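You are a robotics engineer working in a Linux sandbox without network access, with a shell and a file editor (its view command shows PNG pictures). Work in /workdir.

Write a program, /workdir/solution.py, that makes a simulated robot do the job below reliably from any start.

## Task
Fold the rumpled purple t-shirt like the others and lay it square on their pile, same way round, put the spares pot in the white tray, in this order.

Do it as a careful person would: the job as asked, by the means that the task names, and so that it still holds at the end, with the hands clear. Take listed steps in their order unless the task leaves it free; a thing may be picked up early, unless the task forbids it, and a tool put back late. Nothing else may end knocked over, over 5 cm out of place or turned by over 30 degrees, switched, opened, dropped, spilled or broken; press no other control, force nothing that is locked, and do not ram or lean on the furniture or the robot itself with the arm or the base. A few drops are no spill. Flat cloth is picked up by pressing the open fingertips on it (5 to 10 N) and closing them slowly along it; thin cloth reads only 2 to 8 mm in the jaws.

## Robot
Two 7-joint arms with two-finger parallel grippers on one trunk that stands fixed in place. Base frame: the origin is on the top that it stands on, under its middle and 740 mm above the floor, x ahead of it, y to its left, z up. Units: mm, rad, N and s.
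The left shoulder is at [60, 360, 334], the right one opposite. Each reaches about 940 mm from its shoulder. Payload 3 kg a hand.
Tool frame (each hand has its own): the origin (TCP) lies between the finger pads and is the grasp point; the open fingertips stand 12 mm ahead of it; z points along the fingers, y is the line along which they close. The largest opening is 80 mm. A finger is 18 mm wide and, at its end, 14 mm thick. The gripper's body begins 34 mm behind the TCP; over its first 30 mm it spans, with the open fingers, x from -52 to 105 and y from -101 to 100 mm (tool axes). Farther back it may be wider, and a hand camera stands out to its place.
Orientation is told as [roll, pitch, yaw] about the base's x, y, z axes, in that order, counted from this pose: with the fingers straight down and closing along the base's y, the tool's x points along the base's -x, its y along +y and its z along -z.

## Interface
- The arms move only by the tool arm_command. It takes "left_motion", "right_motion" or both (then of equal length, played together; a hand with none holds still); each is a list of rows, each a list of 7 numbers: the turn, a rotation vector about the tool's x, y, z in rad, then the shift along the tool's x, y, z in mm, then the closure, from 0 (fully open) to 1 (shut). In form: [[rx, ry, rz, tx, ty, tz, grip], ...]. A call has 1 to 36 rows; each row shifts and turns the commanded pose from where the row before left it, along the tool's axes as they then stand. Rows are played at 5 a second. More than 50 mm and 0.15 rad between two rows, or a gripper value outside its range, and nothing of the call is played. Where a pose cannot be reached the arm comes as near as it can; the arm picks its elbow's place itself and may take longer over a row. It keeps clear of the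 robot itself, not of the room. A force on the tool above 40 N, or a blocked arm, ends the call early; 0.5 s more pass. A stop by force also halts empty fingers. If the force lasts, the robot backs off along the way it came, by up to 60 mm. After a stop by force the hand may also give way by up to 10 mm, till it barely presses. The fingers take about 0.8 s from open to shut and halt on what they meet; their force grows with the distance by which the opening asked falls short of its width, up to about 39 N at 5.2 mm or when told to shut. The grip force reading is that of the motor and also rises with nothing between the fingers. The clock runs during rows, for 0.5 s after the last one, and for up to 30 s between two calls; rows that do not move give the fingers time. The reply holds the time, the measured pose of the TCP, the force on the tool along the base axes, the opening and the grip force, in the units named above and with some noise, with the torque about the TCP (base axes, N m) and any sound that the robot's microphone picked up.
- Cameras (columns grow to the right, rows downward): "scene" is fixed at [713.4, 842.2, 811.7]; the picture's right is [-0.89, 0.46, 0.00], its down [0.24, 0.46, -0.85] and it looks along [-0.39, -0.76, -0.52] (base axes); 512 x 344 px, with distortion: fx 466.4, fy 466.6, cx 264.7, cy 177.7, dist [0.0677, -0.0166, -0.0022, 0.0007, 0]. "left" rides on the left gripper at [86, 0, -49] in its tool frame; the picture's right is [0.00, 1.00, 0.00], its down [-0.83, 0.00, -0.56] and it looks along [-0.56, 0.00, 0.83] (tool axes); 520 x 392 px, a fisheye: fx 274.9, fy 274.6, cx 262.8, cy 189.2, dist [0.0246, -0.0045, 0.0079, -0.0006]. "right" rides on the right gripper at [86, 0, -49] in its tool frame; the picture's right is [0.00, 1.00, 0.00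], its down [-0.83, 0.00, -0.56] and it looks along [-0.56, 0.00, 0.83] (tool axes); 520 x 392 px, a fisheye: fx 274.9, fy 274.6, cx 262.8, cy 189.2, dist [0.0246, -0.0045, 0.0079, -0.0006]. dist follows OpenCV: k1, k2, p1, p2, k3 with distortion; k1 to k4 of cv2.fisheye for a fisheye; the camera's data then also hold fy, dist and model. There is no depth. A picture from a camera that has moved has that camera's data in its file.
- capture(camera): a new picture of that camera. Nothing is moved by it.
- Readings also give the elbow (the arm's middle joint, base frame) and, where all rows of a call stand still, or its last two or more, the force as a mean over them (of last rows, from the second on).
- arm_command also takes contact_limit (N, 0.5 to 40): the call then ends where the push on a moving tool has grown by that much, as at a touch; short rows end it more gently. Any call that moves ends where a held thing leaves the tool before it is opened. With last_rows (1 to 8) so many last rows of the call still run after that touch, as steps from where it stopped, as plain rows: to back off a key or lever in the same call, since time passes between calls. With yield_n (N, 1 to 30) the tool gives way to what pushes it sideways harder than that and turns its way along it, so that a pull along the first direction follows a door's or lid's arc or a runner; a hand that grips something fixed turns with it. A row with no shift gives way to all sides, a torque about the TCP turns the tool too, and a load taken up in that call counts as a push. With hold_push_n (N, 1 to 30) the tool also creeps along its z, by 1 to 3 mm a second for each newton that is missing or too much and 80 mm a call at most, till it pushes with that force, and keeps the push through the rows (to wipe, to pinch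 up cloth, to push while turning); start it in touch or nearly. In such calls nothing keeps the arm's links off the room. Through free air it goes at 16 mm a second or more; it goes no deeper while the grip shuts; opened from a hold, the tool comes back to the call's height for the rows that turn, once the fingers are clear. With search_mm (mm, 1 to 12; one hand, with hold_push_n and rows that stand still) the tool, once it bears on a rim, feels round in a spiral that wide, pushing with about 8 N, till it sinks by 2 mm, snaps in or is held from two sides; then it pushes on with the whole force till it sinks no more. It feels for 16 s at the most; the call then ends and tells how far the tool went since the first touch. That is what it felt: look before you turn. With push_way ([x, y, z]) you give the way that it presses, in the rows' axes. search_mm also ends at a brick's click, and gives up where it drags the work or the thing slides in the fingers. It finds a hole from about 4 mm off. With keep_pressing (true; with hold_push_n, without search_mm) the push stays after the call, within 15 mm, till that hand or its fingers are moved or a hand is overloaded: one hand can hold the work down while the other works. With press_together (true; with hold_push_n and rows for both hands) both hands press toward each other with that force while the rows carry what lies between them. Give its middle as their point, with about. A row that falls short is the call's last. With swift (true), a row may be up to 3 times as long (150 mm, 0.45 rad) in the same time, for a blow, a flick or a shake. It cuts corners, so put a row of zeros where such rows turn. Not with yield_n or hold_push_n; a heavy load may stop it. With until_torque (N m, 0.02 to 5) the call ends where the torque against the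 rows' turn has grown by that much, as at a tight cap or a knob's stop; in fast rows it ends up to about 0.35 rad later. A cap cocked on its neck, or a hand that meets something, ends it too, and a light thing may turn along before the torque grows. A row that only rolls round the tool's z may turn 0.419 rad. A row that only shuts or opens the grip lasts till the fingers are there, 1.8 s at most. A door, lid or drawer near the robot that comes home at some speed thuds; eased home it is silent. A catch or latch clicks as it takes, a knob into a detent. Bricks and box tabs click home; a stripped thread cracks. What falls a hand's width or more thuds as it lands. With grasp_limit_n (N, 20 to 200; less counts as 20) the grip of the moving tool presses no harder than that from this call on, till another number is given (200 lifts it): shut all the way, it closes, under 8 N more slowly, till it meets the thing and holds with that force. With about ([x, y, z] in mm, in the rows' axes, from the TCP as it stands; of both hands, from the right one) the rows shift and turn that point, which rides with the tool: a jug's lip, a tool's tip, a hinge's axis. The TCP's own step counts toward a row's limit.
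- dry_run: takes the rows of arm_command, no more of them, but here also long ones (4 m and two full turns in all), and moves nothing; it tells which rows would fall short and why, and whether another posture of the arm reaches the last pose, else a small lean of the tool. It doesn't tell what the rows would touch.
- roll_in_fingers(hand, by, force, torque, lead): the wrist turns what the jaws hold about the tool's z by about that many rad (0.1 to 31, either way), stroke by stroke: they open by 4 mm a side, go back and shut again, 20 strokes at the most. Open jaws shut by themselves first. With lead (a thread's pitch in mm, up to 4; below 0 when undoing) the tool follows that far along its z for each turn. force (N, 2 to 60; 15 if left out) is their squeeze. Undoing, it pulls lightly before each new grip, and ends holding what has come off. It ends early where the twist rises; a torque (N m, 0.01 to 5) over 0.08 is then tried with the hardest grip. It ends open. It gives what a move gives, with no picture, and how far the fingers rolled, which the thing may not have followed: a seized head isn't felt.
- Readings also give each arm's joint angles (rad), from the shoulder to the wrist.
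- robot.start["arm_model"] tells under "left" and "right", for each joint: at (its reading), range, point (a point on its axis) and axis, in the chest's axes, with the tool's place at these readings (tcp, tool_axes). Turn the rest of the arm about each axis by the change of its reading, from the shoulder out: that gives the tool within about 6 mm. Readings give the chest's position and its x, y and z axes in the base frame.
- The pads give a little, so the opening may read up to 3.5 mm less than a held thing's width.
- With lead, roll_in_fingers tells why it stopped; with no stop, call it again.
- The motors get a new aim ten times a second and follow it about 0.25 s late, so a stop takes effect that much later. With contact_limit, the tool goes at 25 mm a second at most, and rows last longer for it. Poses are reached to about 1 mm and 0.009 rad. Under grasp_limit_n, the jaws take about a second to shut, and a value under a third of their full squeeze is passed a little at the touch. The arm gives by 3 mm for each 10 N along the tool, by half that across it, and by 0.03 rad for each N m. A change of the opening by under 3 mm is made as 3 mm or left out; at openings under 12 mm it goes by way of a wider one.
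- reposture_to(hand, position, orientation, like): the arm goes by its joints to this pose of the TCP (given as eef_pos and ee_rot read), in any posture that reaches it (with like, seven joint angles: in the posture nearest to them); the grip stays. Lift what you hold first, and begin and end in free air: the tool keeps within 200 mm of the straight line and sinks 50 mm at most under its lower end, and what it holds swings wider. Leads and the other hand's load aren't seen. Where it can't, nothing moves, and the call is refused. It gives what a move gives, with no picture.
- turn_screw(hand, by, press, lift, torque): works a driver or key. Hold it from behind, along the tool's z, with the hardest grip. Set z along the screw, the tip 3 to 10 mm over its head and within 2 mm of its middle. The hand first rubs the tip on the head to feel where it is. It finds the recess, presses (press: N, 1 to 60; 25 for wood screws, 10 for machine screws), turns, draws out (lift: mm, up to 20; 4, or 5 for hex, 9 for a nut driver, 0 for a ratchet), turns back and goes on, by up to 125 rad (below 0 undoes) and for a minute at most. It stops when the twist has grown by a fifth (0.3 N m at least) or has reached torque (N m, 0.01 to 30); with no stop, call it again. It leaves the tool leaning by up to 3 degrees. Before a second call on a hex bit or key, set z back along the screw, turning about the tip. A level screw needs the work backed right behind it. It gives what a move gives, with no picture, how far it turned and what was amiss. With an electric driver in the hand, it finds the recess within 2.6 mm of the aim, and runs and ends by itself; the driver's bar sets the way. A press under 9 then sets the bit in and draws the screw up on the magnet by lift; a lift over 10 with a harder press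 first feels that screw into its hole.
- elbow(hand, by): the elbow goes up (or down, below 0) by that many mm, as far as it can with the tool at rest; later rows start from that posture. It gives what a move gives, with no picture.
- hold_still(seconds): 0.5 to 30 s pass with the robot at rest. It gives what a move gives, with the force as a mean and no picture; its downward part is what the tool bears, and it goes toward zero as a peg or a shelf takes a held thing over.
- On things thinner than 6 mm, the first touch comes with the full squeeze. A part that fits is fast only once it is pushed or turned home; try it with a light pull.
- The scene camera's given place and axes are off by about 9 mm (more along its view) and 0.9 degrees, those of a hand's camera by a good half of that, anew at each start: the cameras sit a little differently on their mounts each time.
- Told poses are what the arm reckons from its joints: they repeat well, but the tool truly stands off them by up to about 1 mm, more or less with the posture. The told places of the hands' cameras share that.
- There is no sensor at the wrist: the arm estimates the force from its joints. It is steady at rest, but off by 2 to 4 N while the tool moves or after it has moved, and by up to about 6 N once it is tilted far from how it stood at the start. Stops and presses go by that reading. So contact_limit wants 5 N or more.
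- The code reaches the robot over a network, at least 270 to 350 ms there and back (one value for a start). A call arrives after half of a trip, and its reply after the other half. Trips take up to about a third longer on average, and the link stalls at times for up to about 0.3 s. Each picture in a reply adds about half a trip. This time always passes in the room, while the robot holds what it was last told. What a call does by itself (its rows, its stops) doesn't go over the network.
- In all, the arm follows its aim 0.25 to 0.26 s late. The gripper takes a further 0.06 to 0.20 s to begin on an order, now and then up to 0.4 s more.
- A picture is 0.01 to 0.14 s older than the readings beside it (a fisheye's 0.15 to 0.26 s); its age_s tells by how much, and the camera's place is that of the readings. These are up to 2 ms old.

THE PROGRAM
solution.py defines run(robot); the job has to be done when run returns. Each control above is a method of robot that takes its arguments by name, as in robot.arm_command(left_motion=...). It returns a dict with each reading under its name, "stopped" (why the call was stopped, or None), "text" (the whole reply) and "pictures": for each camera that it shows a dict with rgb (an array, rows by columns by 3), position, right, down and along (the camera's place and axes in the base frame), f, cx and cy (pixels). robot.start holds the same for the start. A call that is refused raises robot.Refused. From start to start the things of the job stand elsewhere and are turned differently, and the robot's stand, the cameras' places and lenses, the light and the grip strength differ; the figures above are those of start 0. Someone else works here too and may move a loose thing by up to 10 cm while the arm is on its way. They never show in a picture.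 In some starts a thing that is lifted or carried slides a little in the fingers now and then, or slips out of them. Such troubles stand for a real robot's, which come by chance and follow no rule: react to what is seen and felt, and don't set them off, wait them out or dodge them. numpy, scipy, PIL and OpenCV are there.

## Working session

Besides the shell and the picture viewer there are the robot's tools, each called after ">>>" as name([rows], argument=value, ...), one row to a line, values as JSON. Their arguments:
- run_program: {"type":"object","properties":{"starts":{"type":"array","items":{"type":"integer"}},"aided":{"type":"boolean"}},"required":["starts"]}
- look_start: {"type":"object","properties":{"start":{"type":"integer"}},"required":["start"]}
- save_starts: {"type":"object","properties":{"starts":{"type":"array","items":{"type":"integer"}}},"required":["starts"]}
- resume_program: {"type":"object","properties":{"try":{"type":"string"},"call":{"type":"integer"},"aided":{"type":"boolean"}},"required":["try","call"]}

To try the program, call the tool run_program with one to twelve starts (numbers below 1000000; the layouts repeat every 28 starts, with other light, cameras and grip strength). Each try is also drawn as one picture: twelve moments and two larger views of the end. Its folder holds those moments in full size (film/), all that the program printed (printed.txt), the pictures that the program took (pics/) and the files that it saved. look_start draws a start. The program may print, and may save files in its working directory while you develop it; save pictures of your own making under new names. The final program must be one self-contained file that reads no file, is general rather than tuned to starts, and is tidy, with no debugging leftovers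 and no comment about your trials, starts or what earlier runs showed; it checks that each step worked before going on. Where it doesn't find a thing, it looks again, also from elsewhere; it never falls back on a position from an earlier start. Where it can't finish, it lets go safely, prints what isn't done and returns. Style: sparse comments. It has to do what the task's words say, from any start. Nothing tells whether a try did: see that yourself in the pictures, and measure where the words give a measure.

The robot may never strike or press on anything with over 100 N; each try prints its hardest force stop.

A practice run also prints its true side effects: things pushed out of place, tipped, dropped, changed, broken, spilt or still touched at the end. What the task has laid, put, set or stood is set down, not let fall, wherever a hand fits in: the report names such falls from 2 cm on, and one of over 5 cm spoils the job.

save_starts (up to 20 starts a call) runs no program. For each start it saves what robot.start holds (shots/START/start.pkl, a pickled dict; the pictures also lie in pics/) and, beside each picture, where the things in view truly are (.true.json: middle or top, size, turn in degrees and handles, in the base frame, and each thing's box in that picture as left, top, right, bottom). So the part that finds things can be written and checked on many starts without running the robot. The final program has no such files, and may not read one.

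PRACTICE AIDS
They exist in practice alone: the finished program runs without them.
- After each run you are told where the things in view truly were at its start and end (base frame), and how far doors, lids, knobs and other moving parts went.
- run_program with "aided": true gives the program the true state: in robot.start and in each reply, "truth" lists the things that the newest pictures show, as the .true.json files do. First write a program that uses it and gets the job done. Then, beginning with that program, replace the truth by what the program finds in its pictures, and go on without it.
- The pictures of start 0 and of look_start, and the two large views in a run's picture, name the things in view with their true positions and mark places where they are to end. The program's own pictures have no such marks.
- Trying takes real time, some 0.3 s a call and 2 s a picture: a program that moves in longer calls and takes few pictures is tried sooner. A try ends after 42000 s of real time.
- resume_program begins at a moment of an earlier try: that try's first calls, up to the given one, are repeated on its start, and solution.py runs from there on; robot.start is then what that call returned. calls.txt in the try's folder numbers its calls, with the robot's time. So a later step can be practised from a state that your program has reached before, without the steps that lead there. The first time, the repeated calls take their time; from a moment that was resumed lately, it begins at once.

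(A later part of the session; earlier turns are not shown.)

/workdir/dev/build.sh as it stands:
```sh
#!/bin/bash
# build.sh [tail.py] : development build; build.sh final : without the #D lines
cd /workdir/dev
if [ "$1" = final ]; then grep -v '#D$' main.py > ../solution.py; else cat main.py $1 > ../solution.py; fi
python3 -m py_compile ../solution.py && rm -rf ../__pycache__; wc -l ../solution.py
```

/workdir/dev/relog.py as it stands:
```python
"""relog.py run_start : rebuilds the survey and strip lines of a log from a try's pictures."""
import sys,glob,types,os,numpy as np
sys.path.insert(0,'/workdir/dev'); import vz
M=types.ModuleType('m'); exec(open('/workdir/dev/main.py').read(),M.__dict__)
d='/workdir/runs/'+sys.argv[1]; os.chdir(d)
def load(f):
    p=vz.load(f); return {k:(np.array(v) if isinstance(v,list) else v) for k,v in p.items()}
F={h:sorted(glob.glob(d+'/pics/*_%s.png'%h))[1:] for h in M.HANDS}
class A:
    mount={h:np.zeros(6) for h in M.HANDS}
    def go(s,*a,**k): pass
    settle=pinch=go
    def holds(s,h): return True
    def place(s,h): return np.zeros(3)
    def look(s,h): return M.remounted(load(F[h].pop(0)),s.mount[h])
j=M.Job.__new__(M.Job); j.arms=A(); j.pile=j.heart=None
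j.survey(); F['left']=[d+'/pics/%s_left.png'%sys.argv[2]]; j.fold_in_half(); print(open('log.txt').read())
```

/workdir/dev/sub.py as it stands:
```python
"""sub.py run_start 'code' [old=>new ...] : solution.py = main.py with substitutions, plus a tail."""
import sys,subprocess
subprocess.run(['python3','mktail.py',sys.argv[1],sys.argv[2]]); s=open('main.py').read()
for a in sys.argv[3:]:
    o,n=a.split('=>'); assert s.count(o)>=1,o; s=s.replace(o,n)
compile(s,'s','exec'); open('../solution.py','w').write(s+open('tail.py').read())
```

```bash
cd /workdir; cut -c1-260 $(ls -d runs/1*_start221 | tail -1)/log.txt | tail -n +12 | head -24; dev/build.sh final; cp dev/main.py dev/main_110.py; cp solution.py dev/solution_110.py; awk 'length>120' solution.py; python3 -m pyflakes solution.py 2>&1 | head
```

```text
STEP pot [-15.07, -101.56] [292.0, -290.0] 289.75 -214.12
  r settle t=297.4 [455.7, -429.7, 331.2] q [-0.1, -0.1, -0.1, 2.1, -0.1, 1.7, -0.1] dev 0.06 None
  l settle t=300.1 [372.9, -120.5, 331.3] q [0.4, 0.4, 0.5, 1.7, 0.3, 1.6, 0.9] dev 0.03 None
  l n=1 t=301.2 [373.4, -119.6, 331.3] off [-0.5, 0.4, 0.01] w 47.9 F [-4.8, -0.6, -0.6] q [0.4, 0.4, 0.5, 1.7, 0.3, 1.6, 0.9]
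  l n=9 t=305.8 [43.4, -134.6, 126.8] off [-0.18, 0.82, 0.12] w 56.9 F [-2.1, 0.2, -0.7] q [0.7, 0.5, 0.7, 2.1, 0.2, 1.0, 0.8]
   look left []
pot [-15.07, -101.56] [-19.35, -101.79] -30.0 38.0
  l n=2 t=307.8 [9.8, -118.1, 68.2] off [-0.18, 0.62, -0.14] w 56.9 F [-2.1, -1.7, 0.8] q [0.8, 0.6, 0.7, 2.2, 0.2, 0.9, 0.8]
   look left []
pot close [-16.87, -103.25]
  l n=4 t=311.4 [-16.4, -103.0, 24.8] off [0.47, 0.25, -0.2] w 56.9 F [-3.7, 0.1, 0.4] q [0.9, 0.7, 0.7, 2.2, 0.2, 0.7, 0.8]
  l n=3 t=313.9 [-16.4, -102.9, 24.7] off [0.47, 0.35, -0.3] w 36.6 F [-3.5, 0.1, 0.3] q [0.9, 0.7, 0.7, 2.2, 0.2, 0.7, 0.8]
  l n=21 t=319.1 [292.4, -289.6, 60.4] off [0.4, 0.4, -0.6] w 36.6 F [-3.6, 0.9, 0.0] q [0.7, 0.9, 0.5, 1.5, 0.4, 0.9, 1.1]
   look left []
   tray 0.56 [288.0, -288.0]
  l n=6 t=322.1 [292.0, -290.7, 28.8] off [0.0, -0.7, 1.8] w 36.6 F [-4.1, -0.6, 3.4] q [0.8, 1.0, 0.4, 1.5, 0.4, 0.9, 1.1]
placed at [292.0, -290.0, 27.0]
  l n=3 t=324.2 [292.1, -290.7, 28.8] off [0.1, -0.7, 1.8] w 47.6 F [-3.5, 0.6, -0.9] q [0.8, 1.0, 0.4, 1.5, 0.4, 0.9, 1.1]
  l n=7 t=326.7 [423.7, -271.1, 167.4] off [-0.37, -0.05, -0.52] w 47.6 F [-4.6, -0.2, 1.0] q [0.6, 0.9, 0.4, 1.2, 0.3, 1.3, 1.2]
  l settle t=330.5 [404.5, 269.8, 331.3] q [0.2, -0.2, 0.0, 2.3, 0.1, 1.7, 0.2] dev 0.01 None
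  r settle t=332.2 [403.6, -269.1, 331.3] q [0.2, -0.2, 0.0, 2.3, 0.1, 1.7, 0.2] dev 0.01 None
   look right []
   tray 0.82 [294.0, -290.0]
  r settle t=334.6 [404.1, -269.0, 331.4] q [0.2, -0.2, 0.0, 2.3, 0.1, 1.7, 0.2] dev 0.01 None
1123 ../solution.py
python3.13: No module named pyflakes
```

>>> run_program(starts=[228,229,230,231,232,233,234,235,236,237,238,239])

```text
start 228: the program ran to its end; ended at 273 s after 116 calls; force stops 0; side effects: none; picture: runs/110_start228/film.png
truly, at the start (base frame, mm): purple t-shirt middle [252.0, -136.0, 22.0], its own corners (two of the hem, then the upper outer ends) [[303.0, -112.0, 3.0], [248.0, -142.0, 2.0], [219.0, -74.0, 1.0], [297.0, -251.0, 2.0]], the middle of its top edge [207.0, -171.0, 2.0], 22% lying open; spares pot middle [251.0, -412.0, 17.0], turned -67.0 degrees; order tray top [132.0, -646.0, 4.0], turned 135.0 degrees; white tray middle [132.0, -646.0, 11.0], turned 135.0 degrees
truly, at the end (base frame, mm): purple t-shirt middle [276.0, 187.0, 57.0], its own corners (two of the hem, then the upper outer ends) [[198.0, 154.0, 45.0], [196.0, 219.0, 59.0], [233.0, 136.0, 72.0], [249.0, 248.0, 58.0]], the middle of its top edge [161.0, 186.0, 42.0], 26% lying open; spares pot middle [132.0, -646.0, 21.0], turned -67.0 degrees; order tray top [132.0, -646.0, 4.0], turned 135.0 degrees; white tray middle [132.0, -646.0, 11.0], turned 135.0 degrees; folded purple t-shirt middle [275.0, 185.0, 31.0], turned 91.0 degrees; folded purple t-shirt middle [265.0, 181.0, 10.0], turned 89.0 degrees

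start 229: the program ran to its end; ended at 271 s after 114 calls; force stops 0; side effects: none; picture: runs/110_start229/film.png
truly, at the start (base frame, mm): purple t-shirt middle [270.0, 14.0, 22.0], its own corners (two of the hem, then the upper outer ends) [[309.0, 54.0, 3.0], [268.0, 7.0, 2.0], [217.0, 60.0, 1.0], [352.0, -78.0, 1.0]], the middle of its top edge [239.0, -35.0, 2.0], 22% lying open; spares pot middle [168.0, -218.0, 17.0], turned 78.0 degrees; order tray top [343.0, -257.0, 4.0], turned 10.0 degrees; white tray middle [343.0, -257.0, 11.0], turned 10.0 degrees
truly, at the end (base frame, mm): purple t-shirt middle [281.0, 486.0, 55.0], its own corners (two of the hem, then the upper outer ends) [[191.0, 431.0, 44.0], [195.0, 524.0, 44.0], [232.0, 432.0, 67.0], [237.0, 545.0, 53.0]], the middle of its top edge [162.0, 488.0, 43.0], 28% lying open; spares pot middle [343.0, -259.0, 21.0], turned 29.0 degrees; order tray top [343.0, -257.0, 4.0], turned 10.0 degrees; white tray middle [343.0, -257.0, 11.0], turned 10.0 degrees; folded purple t-shirt middle [275.0, 485.0, 31.0], turned 91.0 degrees; folded purple t-shirt middle [265.0, 481.0, 10.0], turned 89.0 degrees

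start 230: the program ran to its end; ended at 276 s after 116 calls; force stops 0; side effects: none; picture: runs/110_start230/film.png
truly, at the start (base frame, mm): purple t-shirt middle [197.0, 118.0, 22.0], its own corners (two of the hem, then the upper outer ends) [[252.0, 131.0, 3.0], [192.0, 114.0, 2.0], [178.0, 186.0, 1.0], [217.0, -3.0, 1.0]], the middle of its top edge [145.0, 93.0, 2.0], 22% lying open; spares pot middle [201.0, -173.0, 17.0], turned 126.0 degrees; order tray top [340.0, -311.0, 4.0], turned -65.0 degrees; white tray middle [340.0, -311.0, 11.0], turned -65.0 degrees
truly, at the end (base frame, mm): purple t-shirt middle [281.0, 490.0, 57.0], its own corners (two of the hem, then the upper outer ends) [[191.0, 462.0, 54.0], [193.0, 513.0, 50.0], [233.0, 438.0, 68.0], [238.0, 537.0, 63.0]], the middle of its top edge [177.0, 491.0, 43.0], 26% lying open; spares pot middle [339.0, -313.0, 21.0], turned 125.0 degrees; order tray top [340.0, -311.0, 4.0], turned -65.0 degrees; white tray middle [340.0, -311.0, 11.0], turned -65.0 degrees; folded purple t-shirt middle [275.0, 485.0, 31.0], turned 91.0 degrees; folded purple t-shirt middle [265.0, 481.0, 10.0], turned 89.0 degrees

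start 231: the program ran to its end; ended at 264 s after 114 calls; force stops 0; side effects: none; picture: runs/110_start231/film.png
truly, at the start (base frame, mm): purple t-shirt middle [321.0, -172.0, 22.0], its own corners (two of the hem, then the upper outer ends) [[367.0, -140.0, 3.0], [318.0, -179.0, 2.0], [277.0, -118.0, 1.0], [386.0, -277.0, 2.0]], the middle of its top edge [283.0, -215.0, 2.0], 22% lying open; spares pot middle [137.0, -615.0, 17.0], turned -33.0 degrees; order tray top [338.0, -449.0, 4.0], turned -4.0 degrees
truly, at the end (base frame, mm): purple t-shirt middle [276.0, 187.0, 58.0], its own corners (two of the hem, then the upper outer ends) [[204.0, 164.0, 45.0], [219.0, 227.0, 63.0], [234.0, 125.0, 71.0], [235.0, 255.0, 70.0]], the middle of its top edge [162.0, 191.0, 41.0], 25% lying open; spares pot middle [338.0, -448.0, 21.0], turned -34.0 degrees; order tray top [338.0, -449.0, 4.0], turned -4.0 degrees; white tray middle [338.0, -449.0, 11.0], turned -4.0 degrees; folded purple t-shirt middle [277.0, 185.0, 31.0], turned 91.0 degrees; folded purple t-shirt middle [265.0, 181.0, 10.0], turned 89.0 degrees

start 232: the program ran to its end; ended at 276 s after 114 calls; force stops 0; side effects: none; picture: runs/110_start232/film.png
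truly, at the start (base frame, mm): purple t-shirt middle [214.0, 146.0, 22.0], its own corners (two of the hem, then the upper outer ends) [[255.0, 184.0, 3.0], [212.0, 139.0, 2.0], [164.0, 195.0, 1.0], [291.0, 50.0, 2.0]], the middle of its top edge [181.0, 99.0, 2.0], 22% lying open; spares pot middle [166.0, -131.0, 17.0], turned 176.0 degrees; order tray top [312.0, -290.0, 4.0], turned 127.0 degrees; white tray middle [312.0, -290.0, 11.0], turned 127.0 degrees
truly, at the end (base frame, mm): purple t-shirt middle [280.0, 488.0, 58.0], its own corners (two of the hem, then the upper outer ends) [[203.0, 432.0, 44.0], [196.0, 535.0, 43.0], [237.0, 431.0, 77.0], [241.0, 550.0, 62.0]], the middle of its top edge [175.0, 490.0, 43.0], 24% lying open; spares pot middle [316.0, -292.0, 21.0], turned 176.0 degrees; order tray top [312.0, -290.0, 4.0], turned 127.0 degrees; white tray middle [312.0, -290.0, 11.0], turned 127.0 degrees; folded purple t-shirt middle [275.0, 485.0, 31.0], turned 91.0 degrees; folded purple t-shirt middle [265.0, 481.0, 10.0], turned 89.0 degrees

start 233: the program ran to its end; ended at 268 s after 114 calls; force stops 0; side effects: none; picture: runs/110_start233/film.png
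truly, at the start (base frame, mm): purple t-shirt middle [305.0, 34.0, 22.0], its own corners (two of the hem, then the upper outer ends) [[354.0, 60.0, 3.0], [301.0, 28.0, 2.0], [269.0, 95.0, 1.0], [354.0, -79.0, 2.0]], the middle of its top edge [261.0, -3.0, 2.0], 22% lying open; spares pot middle [95.0, -211.0, 17.0], turned -94.0 degrees; order tray top [231.0, -282.0, 4.0], turned 91.0 degrees; white tray middle [231.0, -282.0, 11.0], turned 91.0 degrees
truly, at the end (base frame, mm): purple t-shirt middle [281.0, 484.0, 55.0], its own corners (two of the hem, then the upper outer ends) [[203.0, 462.0, 52.0], [192.0, 529.0, 43.0], [247.0, 428.0, 71.0], [226.0, 534.0, 60.0]], the middle of its top edge [166.0, 481.0, 43.0], 27% lying open; spares pot middle [234.0, -281.0, 21.0], turned -125.0 degrees; order tray top [231.0, -282.0, 4.0], turned 91.0 degrees; white tray middle [231.0, -282.0, 11.0], turned 91.0 degrees; folded purple t-shirt middle [265.0, 481.0, 10.0], turned 89.0 degrees

start 234: the program ran to its end; ended at 269 s after 115 calls; force stops 0; side effects: none; picture: runs/110_start234/film.png
truly, at the start (base frame, mm): purple t-shirt middle [302.0, 28.0, 22.0], its own corners (two of the hem, then the upper outer ends) [[357.0, 41.0, 3.0], [297.0, 24.0, 2.0], [283.0, 96.0, 1.0], [322.0, -93.0, 2.0]], the middle of its top edge [250.0, 3.0, 2.0], 22% lying open; spares pot middle [104.0, -170.0, 17.0], turned -29.0 degrees; order tray top [342.0, -178.0, 4.0], turned 96.0 degrees; white tray middle [342.0, -178.0, 11.0], turned 96.0 degrees
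truly, at the end (base frame, mm): purple t-shirt middle [280.0, 487.0, 54.0], its own corners (two of the hem, then the upper outer ends) [[195.0, 444.0, 50.0], [197.0, 520.0, 50.0], [237.0, 427.0, 64.0], [228.0, 536.0, 52.0]], the middle of its top edge [163.0, 495.0, 43.0], 27% lying open; spares pot middle [343.0, -180.0, 21.0], turned -69.0 degrees; order tray top [342.0, -178.0, 4.0], turned 96.0 degrees; white tray middle [342.0, -178.0, 11.0], turned 96.0 degrees; folded purple t-shirt middle [275.0, 485.0, 31.0], turned 91.0 degrees; folded purple t-shirt middle [265.0, 481.0, 10.0], turned 89.0 degrees

start 235: the program ran to its end; ended at 303 s after 131 calls; force stops 0; side effects: none; picture: runs/110_start235/film.png
truly, at the start (base frame, mm): purple t-shirt middle [235.0, 48.0, 22.0], its own corners (two of the hem, then the upper outer ends) [[290.0, 53.0, 3.0], [229.0, 44.0, 2.0], [225.0, 118.0, 1.0], [237.0, -75.0, 1.0]], the middle of its top edge [180.0, 31.0, 2.0], 22% lying open; spares pot middle [147.0, -187.0, 17.0], turned 108.0 degrees; order tray top [281.0, -291.0, 4.0], turned 59.0 degrees; white tray middle [281.0, -291.0, 11.0], turned 59.0 degrees
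truly, at the end (base frame, mm): purple t-shirt middle [280.0, 486.0, 56.0], its own corners (two of the hem, then the upper outer ends) [[189.0, 440.0, 45.0], [204.0, 525.0, 58.0], [243.0, 431.0, 63.0], [245.0, 545.0, 59.0]], the middle of its top edge [167.0, 496.0, 43.0], 26% lying open; spares pot middle [275.0, -292.0, 21.0], turned 93.0 degrees; order tray top [281.0, -291.0, 4.0], turned 59.0 degrees; white tray middle [281.0, -291.0, 11.0], turned 59.0 degrees; folded purple t-shirt middle [275.0, 485.0, 31.0], turned 91.0 degrees; folded purple t-shirt middle [265.0, 481.0, 10.0], turned 89.0 degrees

start 236: the program ran to its end; ended at 236 s after 108 calls; force stops 0; side effects: none; picture: runs/110_start236/film.png
truly, at the start (base frame, mm): purple t-shirt middle [284.0, 91.0, 22.0], its own corners (two of the hem, then the upper outer ends) [[339.0, 96.0, 3.0], [278.0, 87.0, 2.0], [273.0, 161.0, 1.0], [287.0, -32.0, 2.0]], the middle of its top edge [229.0, 73.0, 2.0], 22% lying open; spares pot middle [48.0, -167.0, 17.0], turned -101.0 degrees; order tray top [300.0, -258.0, 4.0], turned 111.0 degrees; white tray middle [300.0, -258.0, 11.0], turned 111.0 degrees
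truly, at the end (base frame, mm): purple t-shirt middle [356.0, 171.0, 10.0], its own corners (two of the hem, then the upper outer ends) [[349.0, -25.0, 13.0], [311.0, -60.0, 12.0], [427.0, 263.0, 12.0], [431.0, 246.0, 43.0]], the middle of its top edge [363.0, 361.0, 2.0], 44% lying open; spares pot middle [300.0, -262.0, 21.0], turned -171.0 degrees; order tray top [300.0, -258.0, 4.0], turned 111.0 degrees; white tray middle [300.0, -258.0, 11.0], turned 111.0 degrees; folded purple t-shirt middle [275.0, 485.0, 31.0], turned 91.0 degrees; folded purple t-shirt middle [265.0, 481.0, 10.0], turned 89.0 degrees
Starting the shirt afresh, because a move ended early (out of reach).
Not done: folding the shirt on to the pile, because a sleeve was not found.

start 237: the program ran to its end; ended at 283 s after 130 calls; force stops 0; side effects: none; picture: runs/110_start237/film.png
truly, at the start (base frame, mm): purple t-shirt middle [280.0, 43.0, 22.0], its own corners (two of the hem, then the upper outer ends) [[334.0, 54.0, 3.0], [274.0, 39.0, 2.0], [263.0, 111.0, 1.0], [295.0, -79.0, 2.0]], the middle of its top edge [227.0, 20.0, 2.0], 22% lying open; spares pot middle [120.0, -233.0, 17.0], turned 157.0 degrees; order tray top [307.0, -194.0, 4.0], turned -44.0 degrees; white tray middle [307.0, -194.0, 11.0], turned -44.0 degrees
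truly, at the end (base frame, mm): purple t-shirt middle [274.0, 481.0, 56.0], its own corners (two of the hem, then the upper outer ends) [[180.0, 431.0, 46.0], [206.0, 522.0, 62.0], [237.0, 422.0, 75.0], [224.0, 542.0, 57.0]], the middle of its top edge [163.0, 476.0, 42.0], 26% lying open; spares pot middle [295.0, -198.0, 21.0], turned 146.0 degrees; order tray top [307.0, -194.0, 4.0], turned -44.0 degrees; white tray middle [307.0, -194.0, 11.0], turned -44.0 degrees; folded purple t-shirt middle [275.0, 485.0, 31.0], turned 91.0 degrees; folded purple t-shirt middle [265.0, 481.0, 10.0], turned 89.0 degrees

start 238: the program ran to its end; ended at 271 s after 114 calls; force stops 0; side effects: none; picture: runs/110_start238/film.png
truly, at the start (base frame, mm): purple t-shirt middle [300.0, -230.0, 22.0], its own corners (two of the hem, then the upper outer ends) [[355.0, -222.0, 3.0], [295.0, -234.0, 2.0], [286.0, -161.0, 1.0], [310.0, -352.0, 2.0]], the middle of its top edge [246.0, -251.0, 2.0], 22% lying open; spares pot middle [153.0, -620.0, 17.0], turned 41.0 degrees; order tray top [336.0, -552.0, 4.0], turned 117.0 degrees
truly, at the end (base frame, mm): purple t-shirt middle [279.0, 186.0, 55.0], its own corners (two of the hem, then the upper outer ends) [[191.0, 142.0, 45.0], [186.0, 212.0, 43.0], [239.0, 126.0, 72.0], [232.0, 250.0, 61.0]], the middle of its top edge [162.0, 196.0, 43.0], 26% lying open; spares pot middle [335.0, -552.0, 21.0], turned 41.0 degrees; order tray top [336.0, -552.0, 4.0], turned 117.0 degrees; white tray middle [336.0, -552.0, 11.0], turned 117.0 degrees; folded purple t-shirt middle [275.0, 185.0, 31.0], turned 91.0 degrees; folded purple t-shirt middle [265.0, 181.0, 10.0], turned 89.0 degrees

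start 239: the program ran to its end; ended at 268 s after 114 calls; force stops 0; side effects: none; picture: runs/110_start239/film.png
truly, at the start (base frame, mm): purple t-shirt middle [242.0, 20.0, 22.0], its own corners (two of the hem, then the upper outer ends) [[295.0, 36.0, 3.0], [237.0, 15.0, 2.0], [218.0, 86.0, 1.0], [269.0, -100.0, 2.0]], the middle of its top edge [191.0, -8.0, 2.0], 22% lying open; spares pot middle [168.0, -202.0, 17.0], turned 45.0 degrees; order tray top [316.0, -244.0, 4.0], turned -169.0 degrees; white tray middle [316.0, -244.0, 11.0], turned -169.0 degrees
truly, at the end (base frame, mm): purple t-shirt middle [280.0, 481.0, 55.0], its own corners (two of the hem, then the upper outer ends) [[187.0, 406.0, 48.0], [191.0, 520.0, 47.0], [232.0, 419.0, 63.0], [244.0, 547.0, 51.0]], the middle of its top edge [168.0, 471.0, 43.0], 26% lying open; spares pot middle [316.0, -248.0, 21.0], turned 14.0 degrees; order tray top [316.0, -244.0, 4.0], turned -169.0 degrees; white tray middle [316.0, -244.0, 11.0], turned -169.0 degrees; folded purple t-shirt middle [275.0, 485.0, 31.0], turned 91.0 degrees; folded purple t-shirt middle [265.0, 481.0, 10.0], turned 89.0 degrees
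```

```bash
cd /workdir; python3 dev/fin2.py 110; cut -c1-60 runs/110_start236/calls.txt | sed -n 40,85p | awk '{printf "%s | ", $0} END {print ""}'; ls runs/110_start236/pics/*left.png | xargs -n1 basename | tr '\n' ' '
```

```text
228 size 228 x 184  off [-7.  4.] turn -0.6 heart -4
229 size 232 x 196  off [-5. -1.] turn -2.8 heart -7
230 size 224 x 193  off [-1.  3.] turn -4.3 heart -9
231 size 226 x 184  off [-4.  5.] turn -1.7 heart -0
232 size 221 x 194  off [-2. -0.] turn -4.4 heart -3
233 size 226 x 195  off [-5. -1.] turn -0.7 heart -2
234 size 226 x 188  off [-6.  3.] turn -2.1 heart -13
235 size 221 x 188  off [-4. -1.] turn -4.5 heart -16
236 size 210 x 189  off [  2. -14.] turn -0.5 heart -0
237 size 226 x 185  off [-6. -2.] turn 0.4 heart -0
238 size 224 x 180  off [-3.  6.] turn 0.9 heart -6
239 size 223 x 191  off [-6. -3.] turn -0.1 heart -2
40 99.7 s arm_command | 41 101.6 s reposture_to | 42 105.0 s reposture_to | 43 106.2 s arm_command | 44 106.6 s capture | 45 109.8 s arm_command | 46 112.2 s arm_command | 47 112.6 s capture | 48 114.2 s arm_command | 49 114.5 s capture | 50 115.9 s arm_command | 51 116.3 s capture | 52 119.7 s arm_command | 53 123.8 s arm_command | 54 131.8 s arm_command | 55 133.7 s arm_command | 56 135.3 s arm_command | 57 137.7 s arm_command | 58 139.7 s reposture_to | 59 144.5 s reposture_to | 60 144.9 s capture | 61 148.1 s reposture_to | 62 153.4 s reposture_to | 63 157.3 s arm_command | 64 158.4 s arm_command | 65 159.4 s arm_command | 66 160.5 s arm_command | 67 162.1 s arm_command | 68 163.7 s arm_command | 69 168.7 s reposture_to | 70 170.2 s arm_command | 71 173.0 s reposture_to | 72 176.8 s reposture_to | 73 178.1 s arm_command | 74 180.0 s reposture_to | 75 180.4 s capture | 76 183.3 s reposture_to | 77 183.7 s capture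 | 78 187.0 s reposture_to | 79 187.3 s capture | 80 189.3 s arm_command | 81 193.2 s reposture_to | 82 194.6 s arm_command | 83 196.3 s reposture_to | 84 197.6 s reposture_to | 85 197.9 s capture | 
000_left.png 002_left.png 006_left.png 009_left.png 013_left.png 017_left.png 022_left.png 025_left.png 043_left.png 058_left.png 062_left.png 064_left.png 066_left.png 078_left.png 097_left.png 099_left.png 101_left.png 
```

View /tmp/m.png

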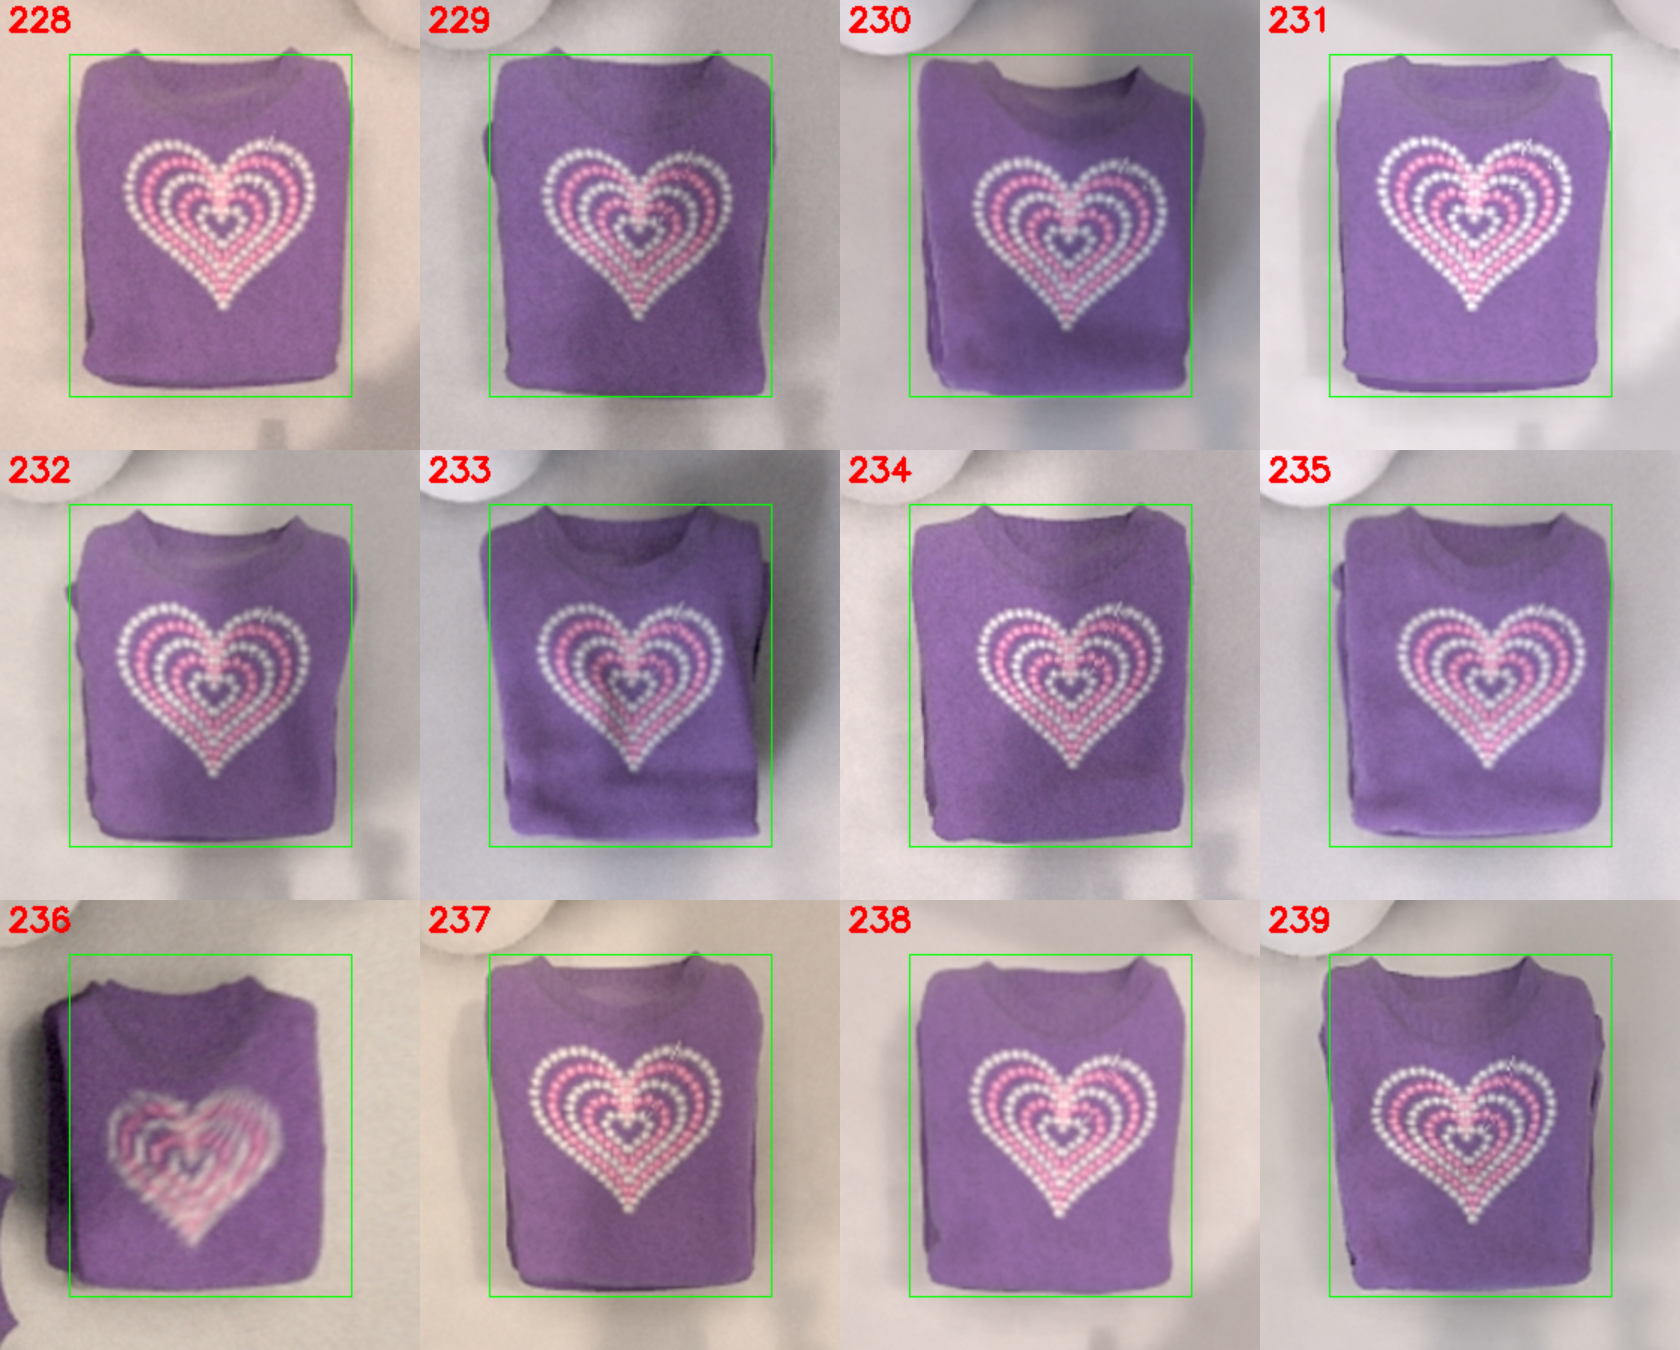

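View /workdir/runs/110_start236/film.png

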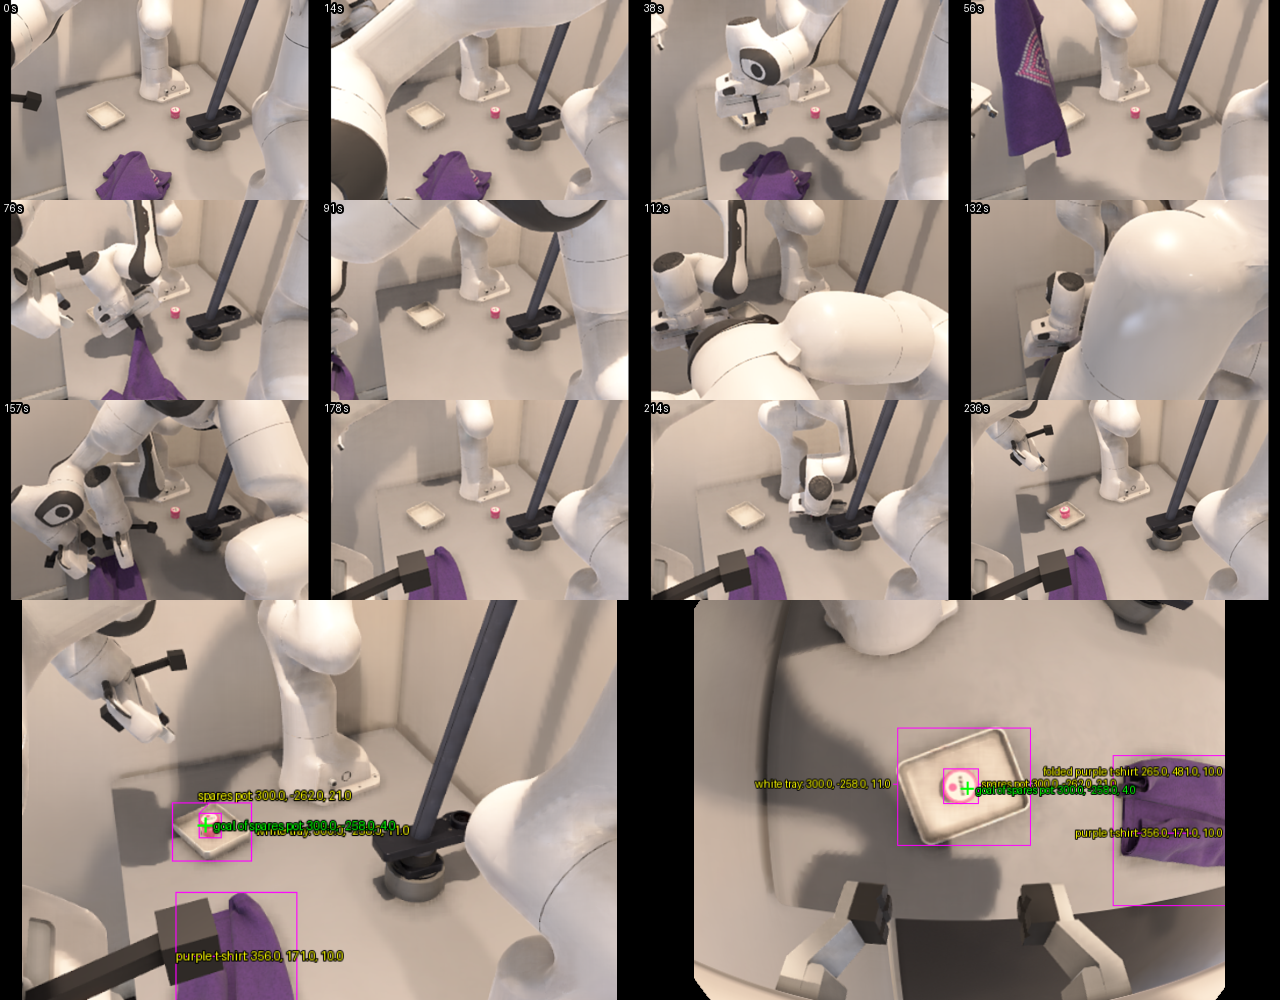

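```bash
cd /workdir/dev; rm -f ../runs/110_start236/log.txt; python3 relog.py 110_start236 078 | cut -c1-250 | tail -4; python3 sub.py 110_start236 'job.fold_in_half()'; sed -n '/def fold_in_half/,/def measure_packet/p' main.py
```

```text
survey edge 472.0 pile [279.31, 483.69] [1.0, 0.03] side 386.69 end 371.69 pot [54.05, -167.91] mount {'left': [2.83366420788384, 2.5960835072262376, 1.5919473555250807, 0.0011284655278670681, -0.0024327449465734244, -0.006539798471460535], 'right': 
strip [328.17, -4.75] 81.95 hem -59.23 -59.93 top 386.32 sides [(-58, 69), (-73, 73), (-77, 75), (-81, 80), (-77, 77), (-86, 88), (-85, 81)]
hem grips {'right': np.float64(-48.96887374490088), 'left': np.float64(60.98025311728806)} {'left': np.float64(-25.939980205516726), 'right': np.float64(-37.81873669971565)}

    def fold_in_half(self):
        """Takes the hem with both hands and lays it on the shoulders."""
        arms = self.arms
        outline = self.shirt_outline(-223, 8)
        strip = Frame((0, 0), heading(90))
        for _ in range(3):
            u, v = strip.of(outline)
            bands = [(u > u.min() + 30) & (u < u.min() + 90), (u > u.max() - 120) & (u < u.max() - 60)]
            low, high = (strip.at(u[band].mean(), (v[band].min() + v[band].max()) / 2) for band in bands)
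            strip = Frame(low, high - low)
        u, v = strip.of(outline)
        hem, top = u[np.abs(v) < 10].min(), u.max()
        log("strip", strip.origin, bearing(strip.U), "hem", hem, u.min(), "top", top, "sides", [(round(v[np.abs(u - k) < 10].min()), round(v[np.abs(u - k) < 10].max())) for k in np.arange(hem + 20, top - 20, 60)])  #D
        if abs(top - hem - SHIRT_LENGTH) > 45 or not 130 < np.ptp(v) < 235:
            raise Setback("the shirt's sides are not folded in")
        self.axis, self.collar = strip.U, strip.at(top, 0)
        far, near = sorted(HANDS, key=lambda hand: norm(SHOULDER[hand][:2] - strip.at(top / 2, 0)))
        sides = v[(u > hem + 12) & (u < hem + 40)]
        across = {near: sides.min() + np.interp(np.ptp(sides), (146, 154), (12, 20)), far: sides.max() - 15}
        across[near] += np.clip(SHOULDER[far][0] + 210 - strip.at(hem, across[near])[0], 0, 18)
        across[far] += np.clip(across[near] + 130 - across[far], 0, 7)
        start = {hand: max(u[np.abs(v - across[hand]) < 6].min() + 15, hem + 7) for hand in HANDS}
        log("hem grips", across, start)  #D

        def both(share, z, closure=None, outward=0):
            goal = 2 * (top - FOLDED_LENGTH) - 8
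            posture = {near: leaning(-strip.V, np.interp(share, (0.05, 0.7), (-12, 2))), far: leaning(strip.V, 30)}
            return {hand: (strip.at(u + share * (goal - 2 * u), across[hand] + outward, z), posture[hand], closure)
                    for hand, u in start.items()}
        above = both(0.25, 100)
        arms.settle(near, *above[near], swing=0.5)
        arms.settle(far, above[far][0] + [140, -70, 60], above[far][1])
        arms.go(both(0.15, 60, 0.45), both(0, 45), step=27)
        try:
            arms.pinch({hand: strip.at(start[hand], across[hand]) for hand in HANDS}, strip.U, 15.5)
            arms.go(both(0.05, 50), both(0.25, 100), both(0.52, 128), both(0.83, 95), both(1, 48), step=27)
            arms.go({hand: (None, None, 0.45) for hand in HANDS}, both(1, 90, outward=15))
        finally:
            if not any(arms.holds(hand) for hand in HANDS):
                arms.go({far: (arms.place(far) + [130, 0, 50],), near: (self.at(-140, -220, 110),)},
                        {hand: (self.at(60 if hand == far else -110, y, 140),) for hand, y in zip(HANDS, (-110, -410))})

    def measure_packet(self):
```

>>> resume_program(try="110_start236", call=58)

```text
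start 236: the program ran to its end; ended at 160 s after 7 calls; force stops 0; side effects: none; picture: runs/111_start236/film.png
truly, at the start (base frame, mm): purple t-shirt middle [284.0, 91.0, 22.0], its own corners (two of the hem, then the upper outer ends) [[339.0, 96.0, 3.0], [278.0, 87.0, 2.0], [273.0, 161.0, 1.0], [287.0, -32.0, 2.0]], the middle of its top edge [229.0, 73.0, 2.0], 22% lying open; spares pot middle [48.0, -167.0, 17.0], turned -101.0 degrees; order tray top [300.0, -258.0, 4.0], turned 111.0 degrees; white tray middle [300.0, -258.0, 11.0], turned 111.0 degrees
truly, at the end (base frame, mm): purple t-shirt middle [356.0, 171.0, 10.0], its own corners (two of the hem, then the upper outer ends) [[349.0, -25.0, 13.0], [311.0, -60.0, 12.0], [427.0, 263.0, 12.0], [431.0, 246.0, 43.0]], the middle of its top edge [363.0, 361.0, 2.0], 44% lying open; spares pot middle [48.0, -167.0, 17.0], turned -101.0 degrees; order tray top [300.0, -258.0, 4.0], turned 111.0 degrees; white tray middle [300.0, -258.0, 11.0], turned 111.0 degrees
```

```bash
cd /workdir; cut -c1-260 $(ls -d runs/1*_start236 | tail -1)/log.txt | tail -n +2
```

```text
  l settle t=144.5 [405.0, 148.7, 341.5] q [0.3, -0.1, 0.1, 2.1, 0.2, 1.7, 0.4] dev 0.12 None
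  l n=1 t=145.6 [405.1, 148.8, 341.3] off [0.2, 0.11, 0.01] w 46.2 F [0.5, 0.0, 0.2] q [0.3, -0.1, 0.1, 2.1, 0.2, 1.7, 0.4]
   look left []
strip [328.68, -5.29] 82.17 hem -58.59 -59.99 top 386.66 sides [(-58, 68), (-73, 73), (-78, 75), (-81, 80), (-77, 78), (-86, 88), (-84, 82)]
hem grips {'right': np.float64(-48.63935940238322), 'left': np.float64(60.0012945381268)} {'left': np.float64(-26.121424996191955), 'right': np.float64(-39.03465334406406)}
  r settle t=149.3 [288.3, 59.0, 99.3] q [0.6, 0.3, 0.5, 2.4, -0.0, 0.5, 1.2] dev 0.05 None
  l settle t=154.5 [537.0, -19.7, 159.8] q [0.6, 0.7, 0.1, 1.5, 0.2, 1.4, -2.7] dev 0.06 None
  l n=10 t=158.5 [388.2, -11.1, 52.1] off [3.64, 28.25, 7.1] w 43.2 F [-0.6, 0.8, 1.5] q [1.6, 0.8, -0.9, 2.0, 0.9, 1.3, -3.1]
  r n=10 t=158.5 [279.9, -7.5, 52.4] off [4.72, 29.83, 7.4] w 42.9 F [-0.8, 0.2, 0.9] q [0.4, 0.3, 0.5, 2.6, 0.0, 0.4, 1.0]
   TEXT out of reach ['left hand out of reach, approached as far as the arm can: row 9 (row 9: the arm would meet the other arm; short by 11.0 mm and 0.0 rad)', 'right hand out of reach, approached as far as the arm can: row 9 (row 9: the arm would meet the ot
  l n=3 t=159.7 [388.2, -12.9, 52.0] off [3.64, 26.45, 7.0] w 43.2 F [-0.1, 0.1, 2.4] q [1.6, 0.8, -0.9, 2.0, 0.9, 1.3, -3.1]
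  r n=3 t=159.7 [278.8, -10.2, 52.4] off [3.62, 27.13, 7.4] w 42.9 F [-1.4, -1.1, 0.4] q [0.4, 0.3, 0.5, 2.6, 0.0, 0.4, 1.0]
   TEXT stopped in row 2 (left hand): the arm was blocked (arm near the other arm); the commanded pose is now the measured one ['stops so far: 1', 'stopped in row 2 (left hand): the arm was blocked (arm near the other arm); the commanded pose is now the measur
Traceback (most recent call last):
  File "solution.py", line 1180, in run
    job.fold_in_half()
    ~~~~~~~~~~~~~~~~^^
  File "solution.py", line 905, in fold_in_half
    arms.go(both(0.15, 60, 0.45), both(0, 45), step=27)
    ~~~~~~~^^^^^^^^^^^^^^^^^^^^^^^^^^^^^^^^^^^^^^^^^^^^
  File "solution.py", line 547, in go
    raise Blocked(f"a move ended early ({ended})")
<run_path>.Blocked: a move ended early (stopped in row 2 (left hand): the arm was blocked (arm near the other arm); the commanded pose is now the measured one)
```

```bash
cd /workdir && cat dev/build.sh && dev/build.sh final; cmp solution.py dev/solution_110.py && echo same; wc -l solution.py; grep -n "def " solution.py
```

```text
#!/bin/bash
# build.sh [tail.py] : development build; build.sh final : without the #D lines
cd /workdir/dev
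if [ "$1" = final ]; then grep -v '#D$' main.py > ../solution.py; else cat main.py $1 > ../solution.py; fi
python3 -m py_compile ../solution.py && rm -rf ../__pycache__; wc -l ../solution.py
1123 ../solution.py
same
1123 solution.py
56:def unit(v):
60:def heading(angle):
64:def bearing(v):
68:def farthest(points, direction):
72:def turn(axis, angle):
76:def tool(yaw=0.0, pitch=0.0, roll=0.0):
81:def pointing(fingers, camera_side=UP, spin=0.0):
87:def leaning(way, lean):
93:def overhead(camera, tilt=0.0):
98:def wrist_room(hand, p, Q):
105:def within_reach(hand, p, yaw, pitch, room=15):
117:def outstretched(p, fingers, spin=0.0):
126:def approaches(hand, p, leans):
128:    def merit(azimuth, lean):
139:def joints_for(model, p, Q, guess):
141:    def error(q):
151:def rows_between(poses):
159:    def __init__(self, origin, along):
163:    def at(self, u, v, *z):
166:    def of(self, points):
172:def project(pic, points):
181:def rays(pic, pixels):
190:def on_plane(pic, pixels, level, axis=2):
195:def remounted(pic, mount):
202:def from_above(pic, image, z):
209:def tints(pic):
220:def purple(pic):
226:def pink(blue, red, depth=1.0):
230:def brightness(pic):
234:def past_gripper(pic):
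241:def contours(mask):
246:def closed(mask, gap):
250:def on_table(contour):
256:def find_shirt(pic, y_limit, z=4.0):
263:def find_cuff(outline):
282:def find_print(pic, z):
295:def find_heart(pic):
300:def find_pile(pic, top=PILE_TOP):
314:def find_edge(pic):
328:def find_pot(pic):
341:def find_tray(pic, near=None):
354:    def halved(image):
357:    def mean_at(image, offsets):
380:def largest_cloth(pic):
387:def lowest_ray(pic):
401:def tip_ray(pic, near):
411:def find_corner(pic, frame, z):
422:def crossing(lines):
429:def calibrate(pics):
431:    def pixel(pic, place, z):
434:    def miss(pic, seen, point):
438:    def residuals(x, with_pot):
468:    def __init__(self, robot):
473:    def measured(self, hand, closure):
477:    def place(self, hand):
480:    def width(self, hand):
483:    def holds(self, hand):
486:    def look(self, hand):
490:    def path(self, ways, step):
507:    def go(self, *ways, step=45.0, **options):
537:    def row_to_resume(self, rows):
546:    def reaches(self, hand, places, Q):
550:    def settle(self, hand, p, Q, closure=None, swing=0.0):
570:    def pinch(self, spots, inward, z=12.3, slide=0.0):
575:            def level(height, rows):
591:    def release(self, away):
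593:        def step(along, up, closure):
601:    def __init__(self, robot):
606:    def at(self, x, y, z):
610:    def search(self, hand, find, spots, what):
619:    def shirt_outline(self, y, z, short=0):
623:    def survey(self):
654:    def measure_pile(self, near):
655:        def find(pic):
663:    def hang(self):
683:    def take_hem(self):
703:    def lay_diagonal(self):
723:    def take_sleeve(self):
736:    def spread(self):
740:        def both(xl, zl, xr, zr, pitch_l=30, pitch_r=20, yl=-83):
752:    def measure_shirt(self):
767:    def draw_out(self, shirt):
782:    def take_tip(self, tip):
803:    def fold_far_side(self):
824:        def arc(angle, aside, higher=0):
830:        def hem_at(share, z, pitch=0):
847:    def fold_in_half(self):
869:        def both(share, z, closure=None, outward=0):
887:    def measure_packet(self):
898:    def lay_on_pile(self):
914:        def pair(centre, along, pitch=0, lead=0, slope=0, lean=40, closure=None):
942:        def laying(share, height, pitch, slope, lean, closure=None):
952:    def check_pile(self):
955:        def find(pic):
966:    def fold_shirt(self):
968:        def perform(*steps):
986:    def look_for(self, find, what):
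990:    def take_pot(self, hand, pot, tray):
994:        def grip_at(place, Q):
1026:    def carry_pot(self, hand, tray):
1041:    def set_pot_down(self, hand, z, leeway=np.inf):
1051:    def leave_pot(self, hand):
1060:    def move_pot(self, hand, pot, tray):
1076:    def stow_pot(self):
1095:    def let_go(self):
1111:def run(robot):
```

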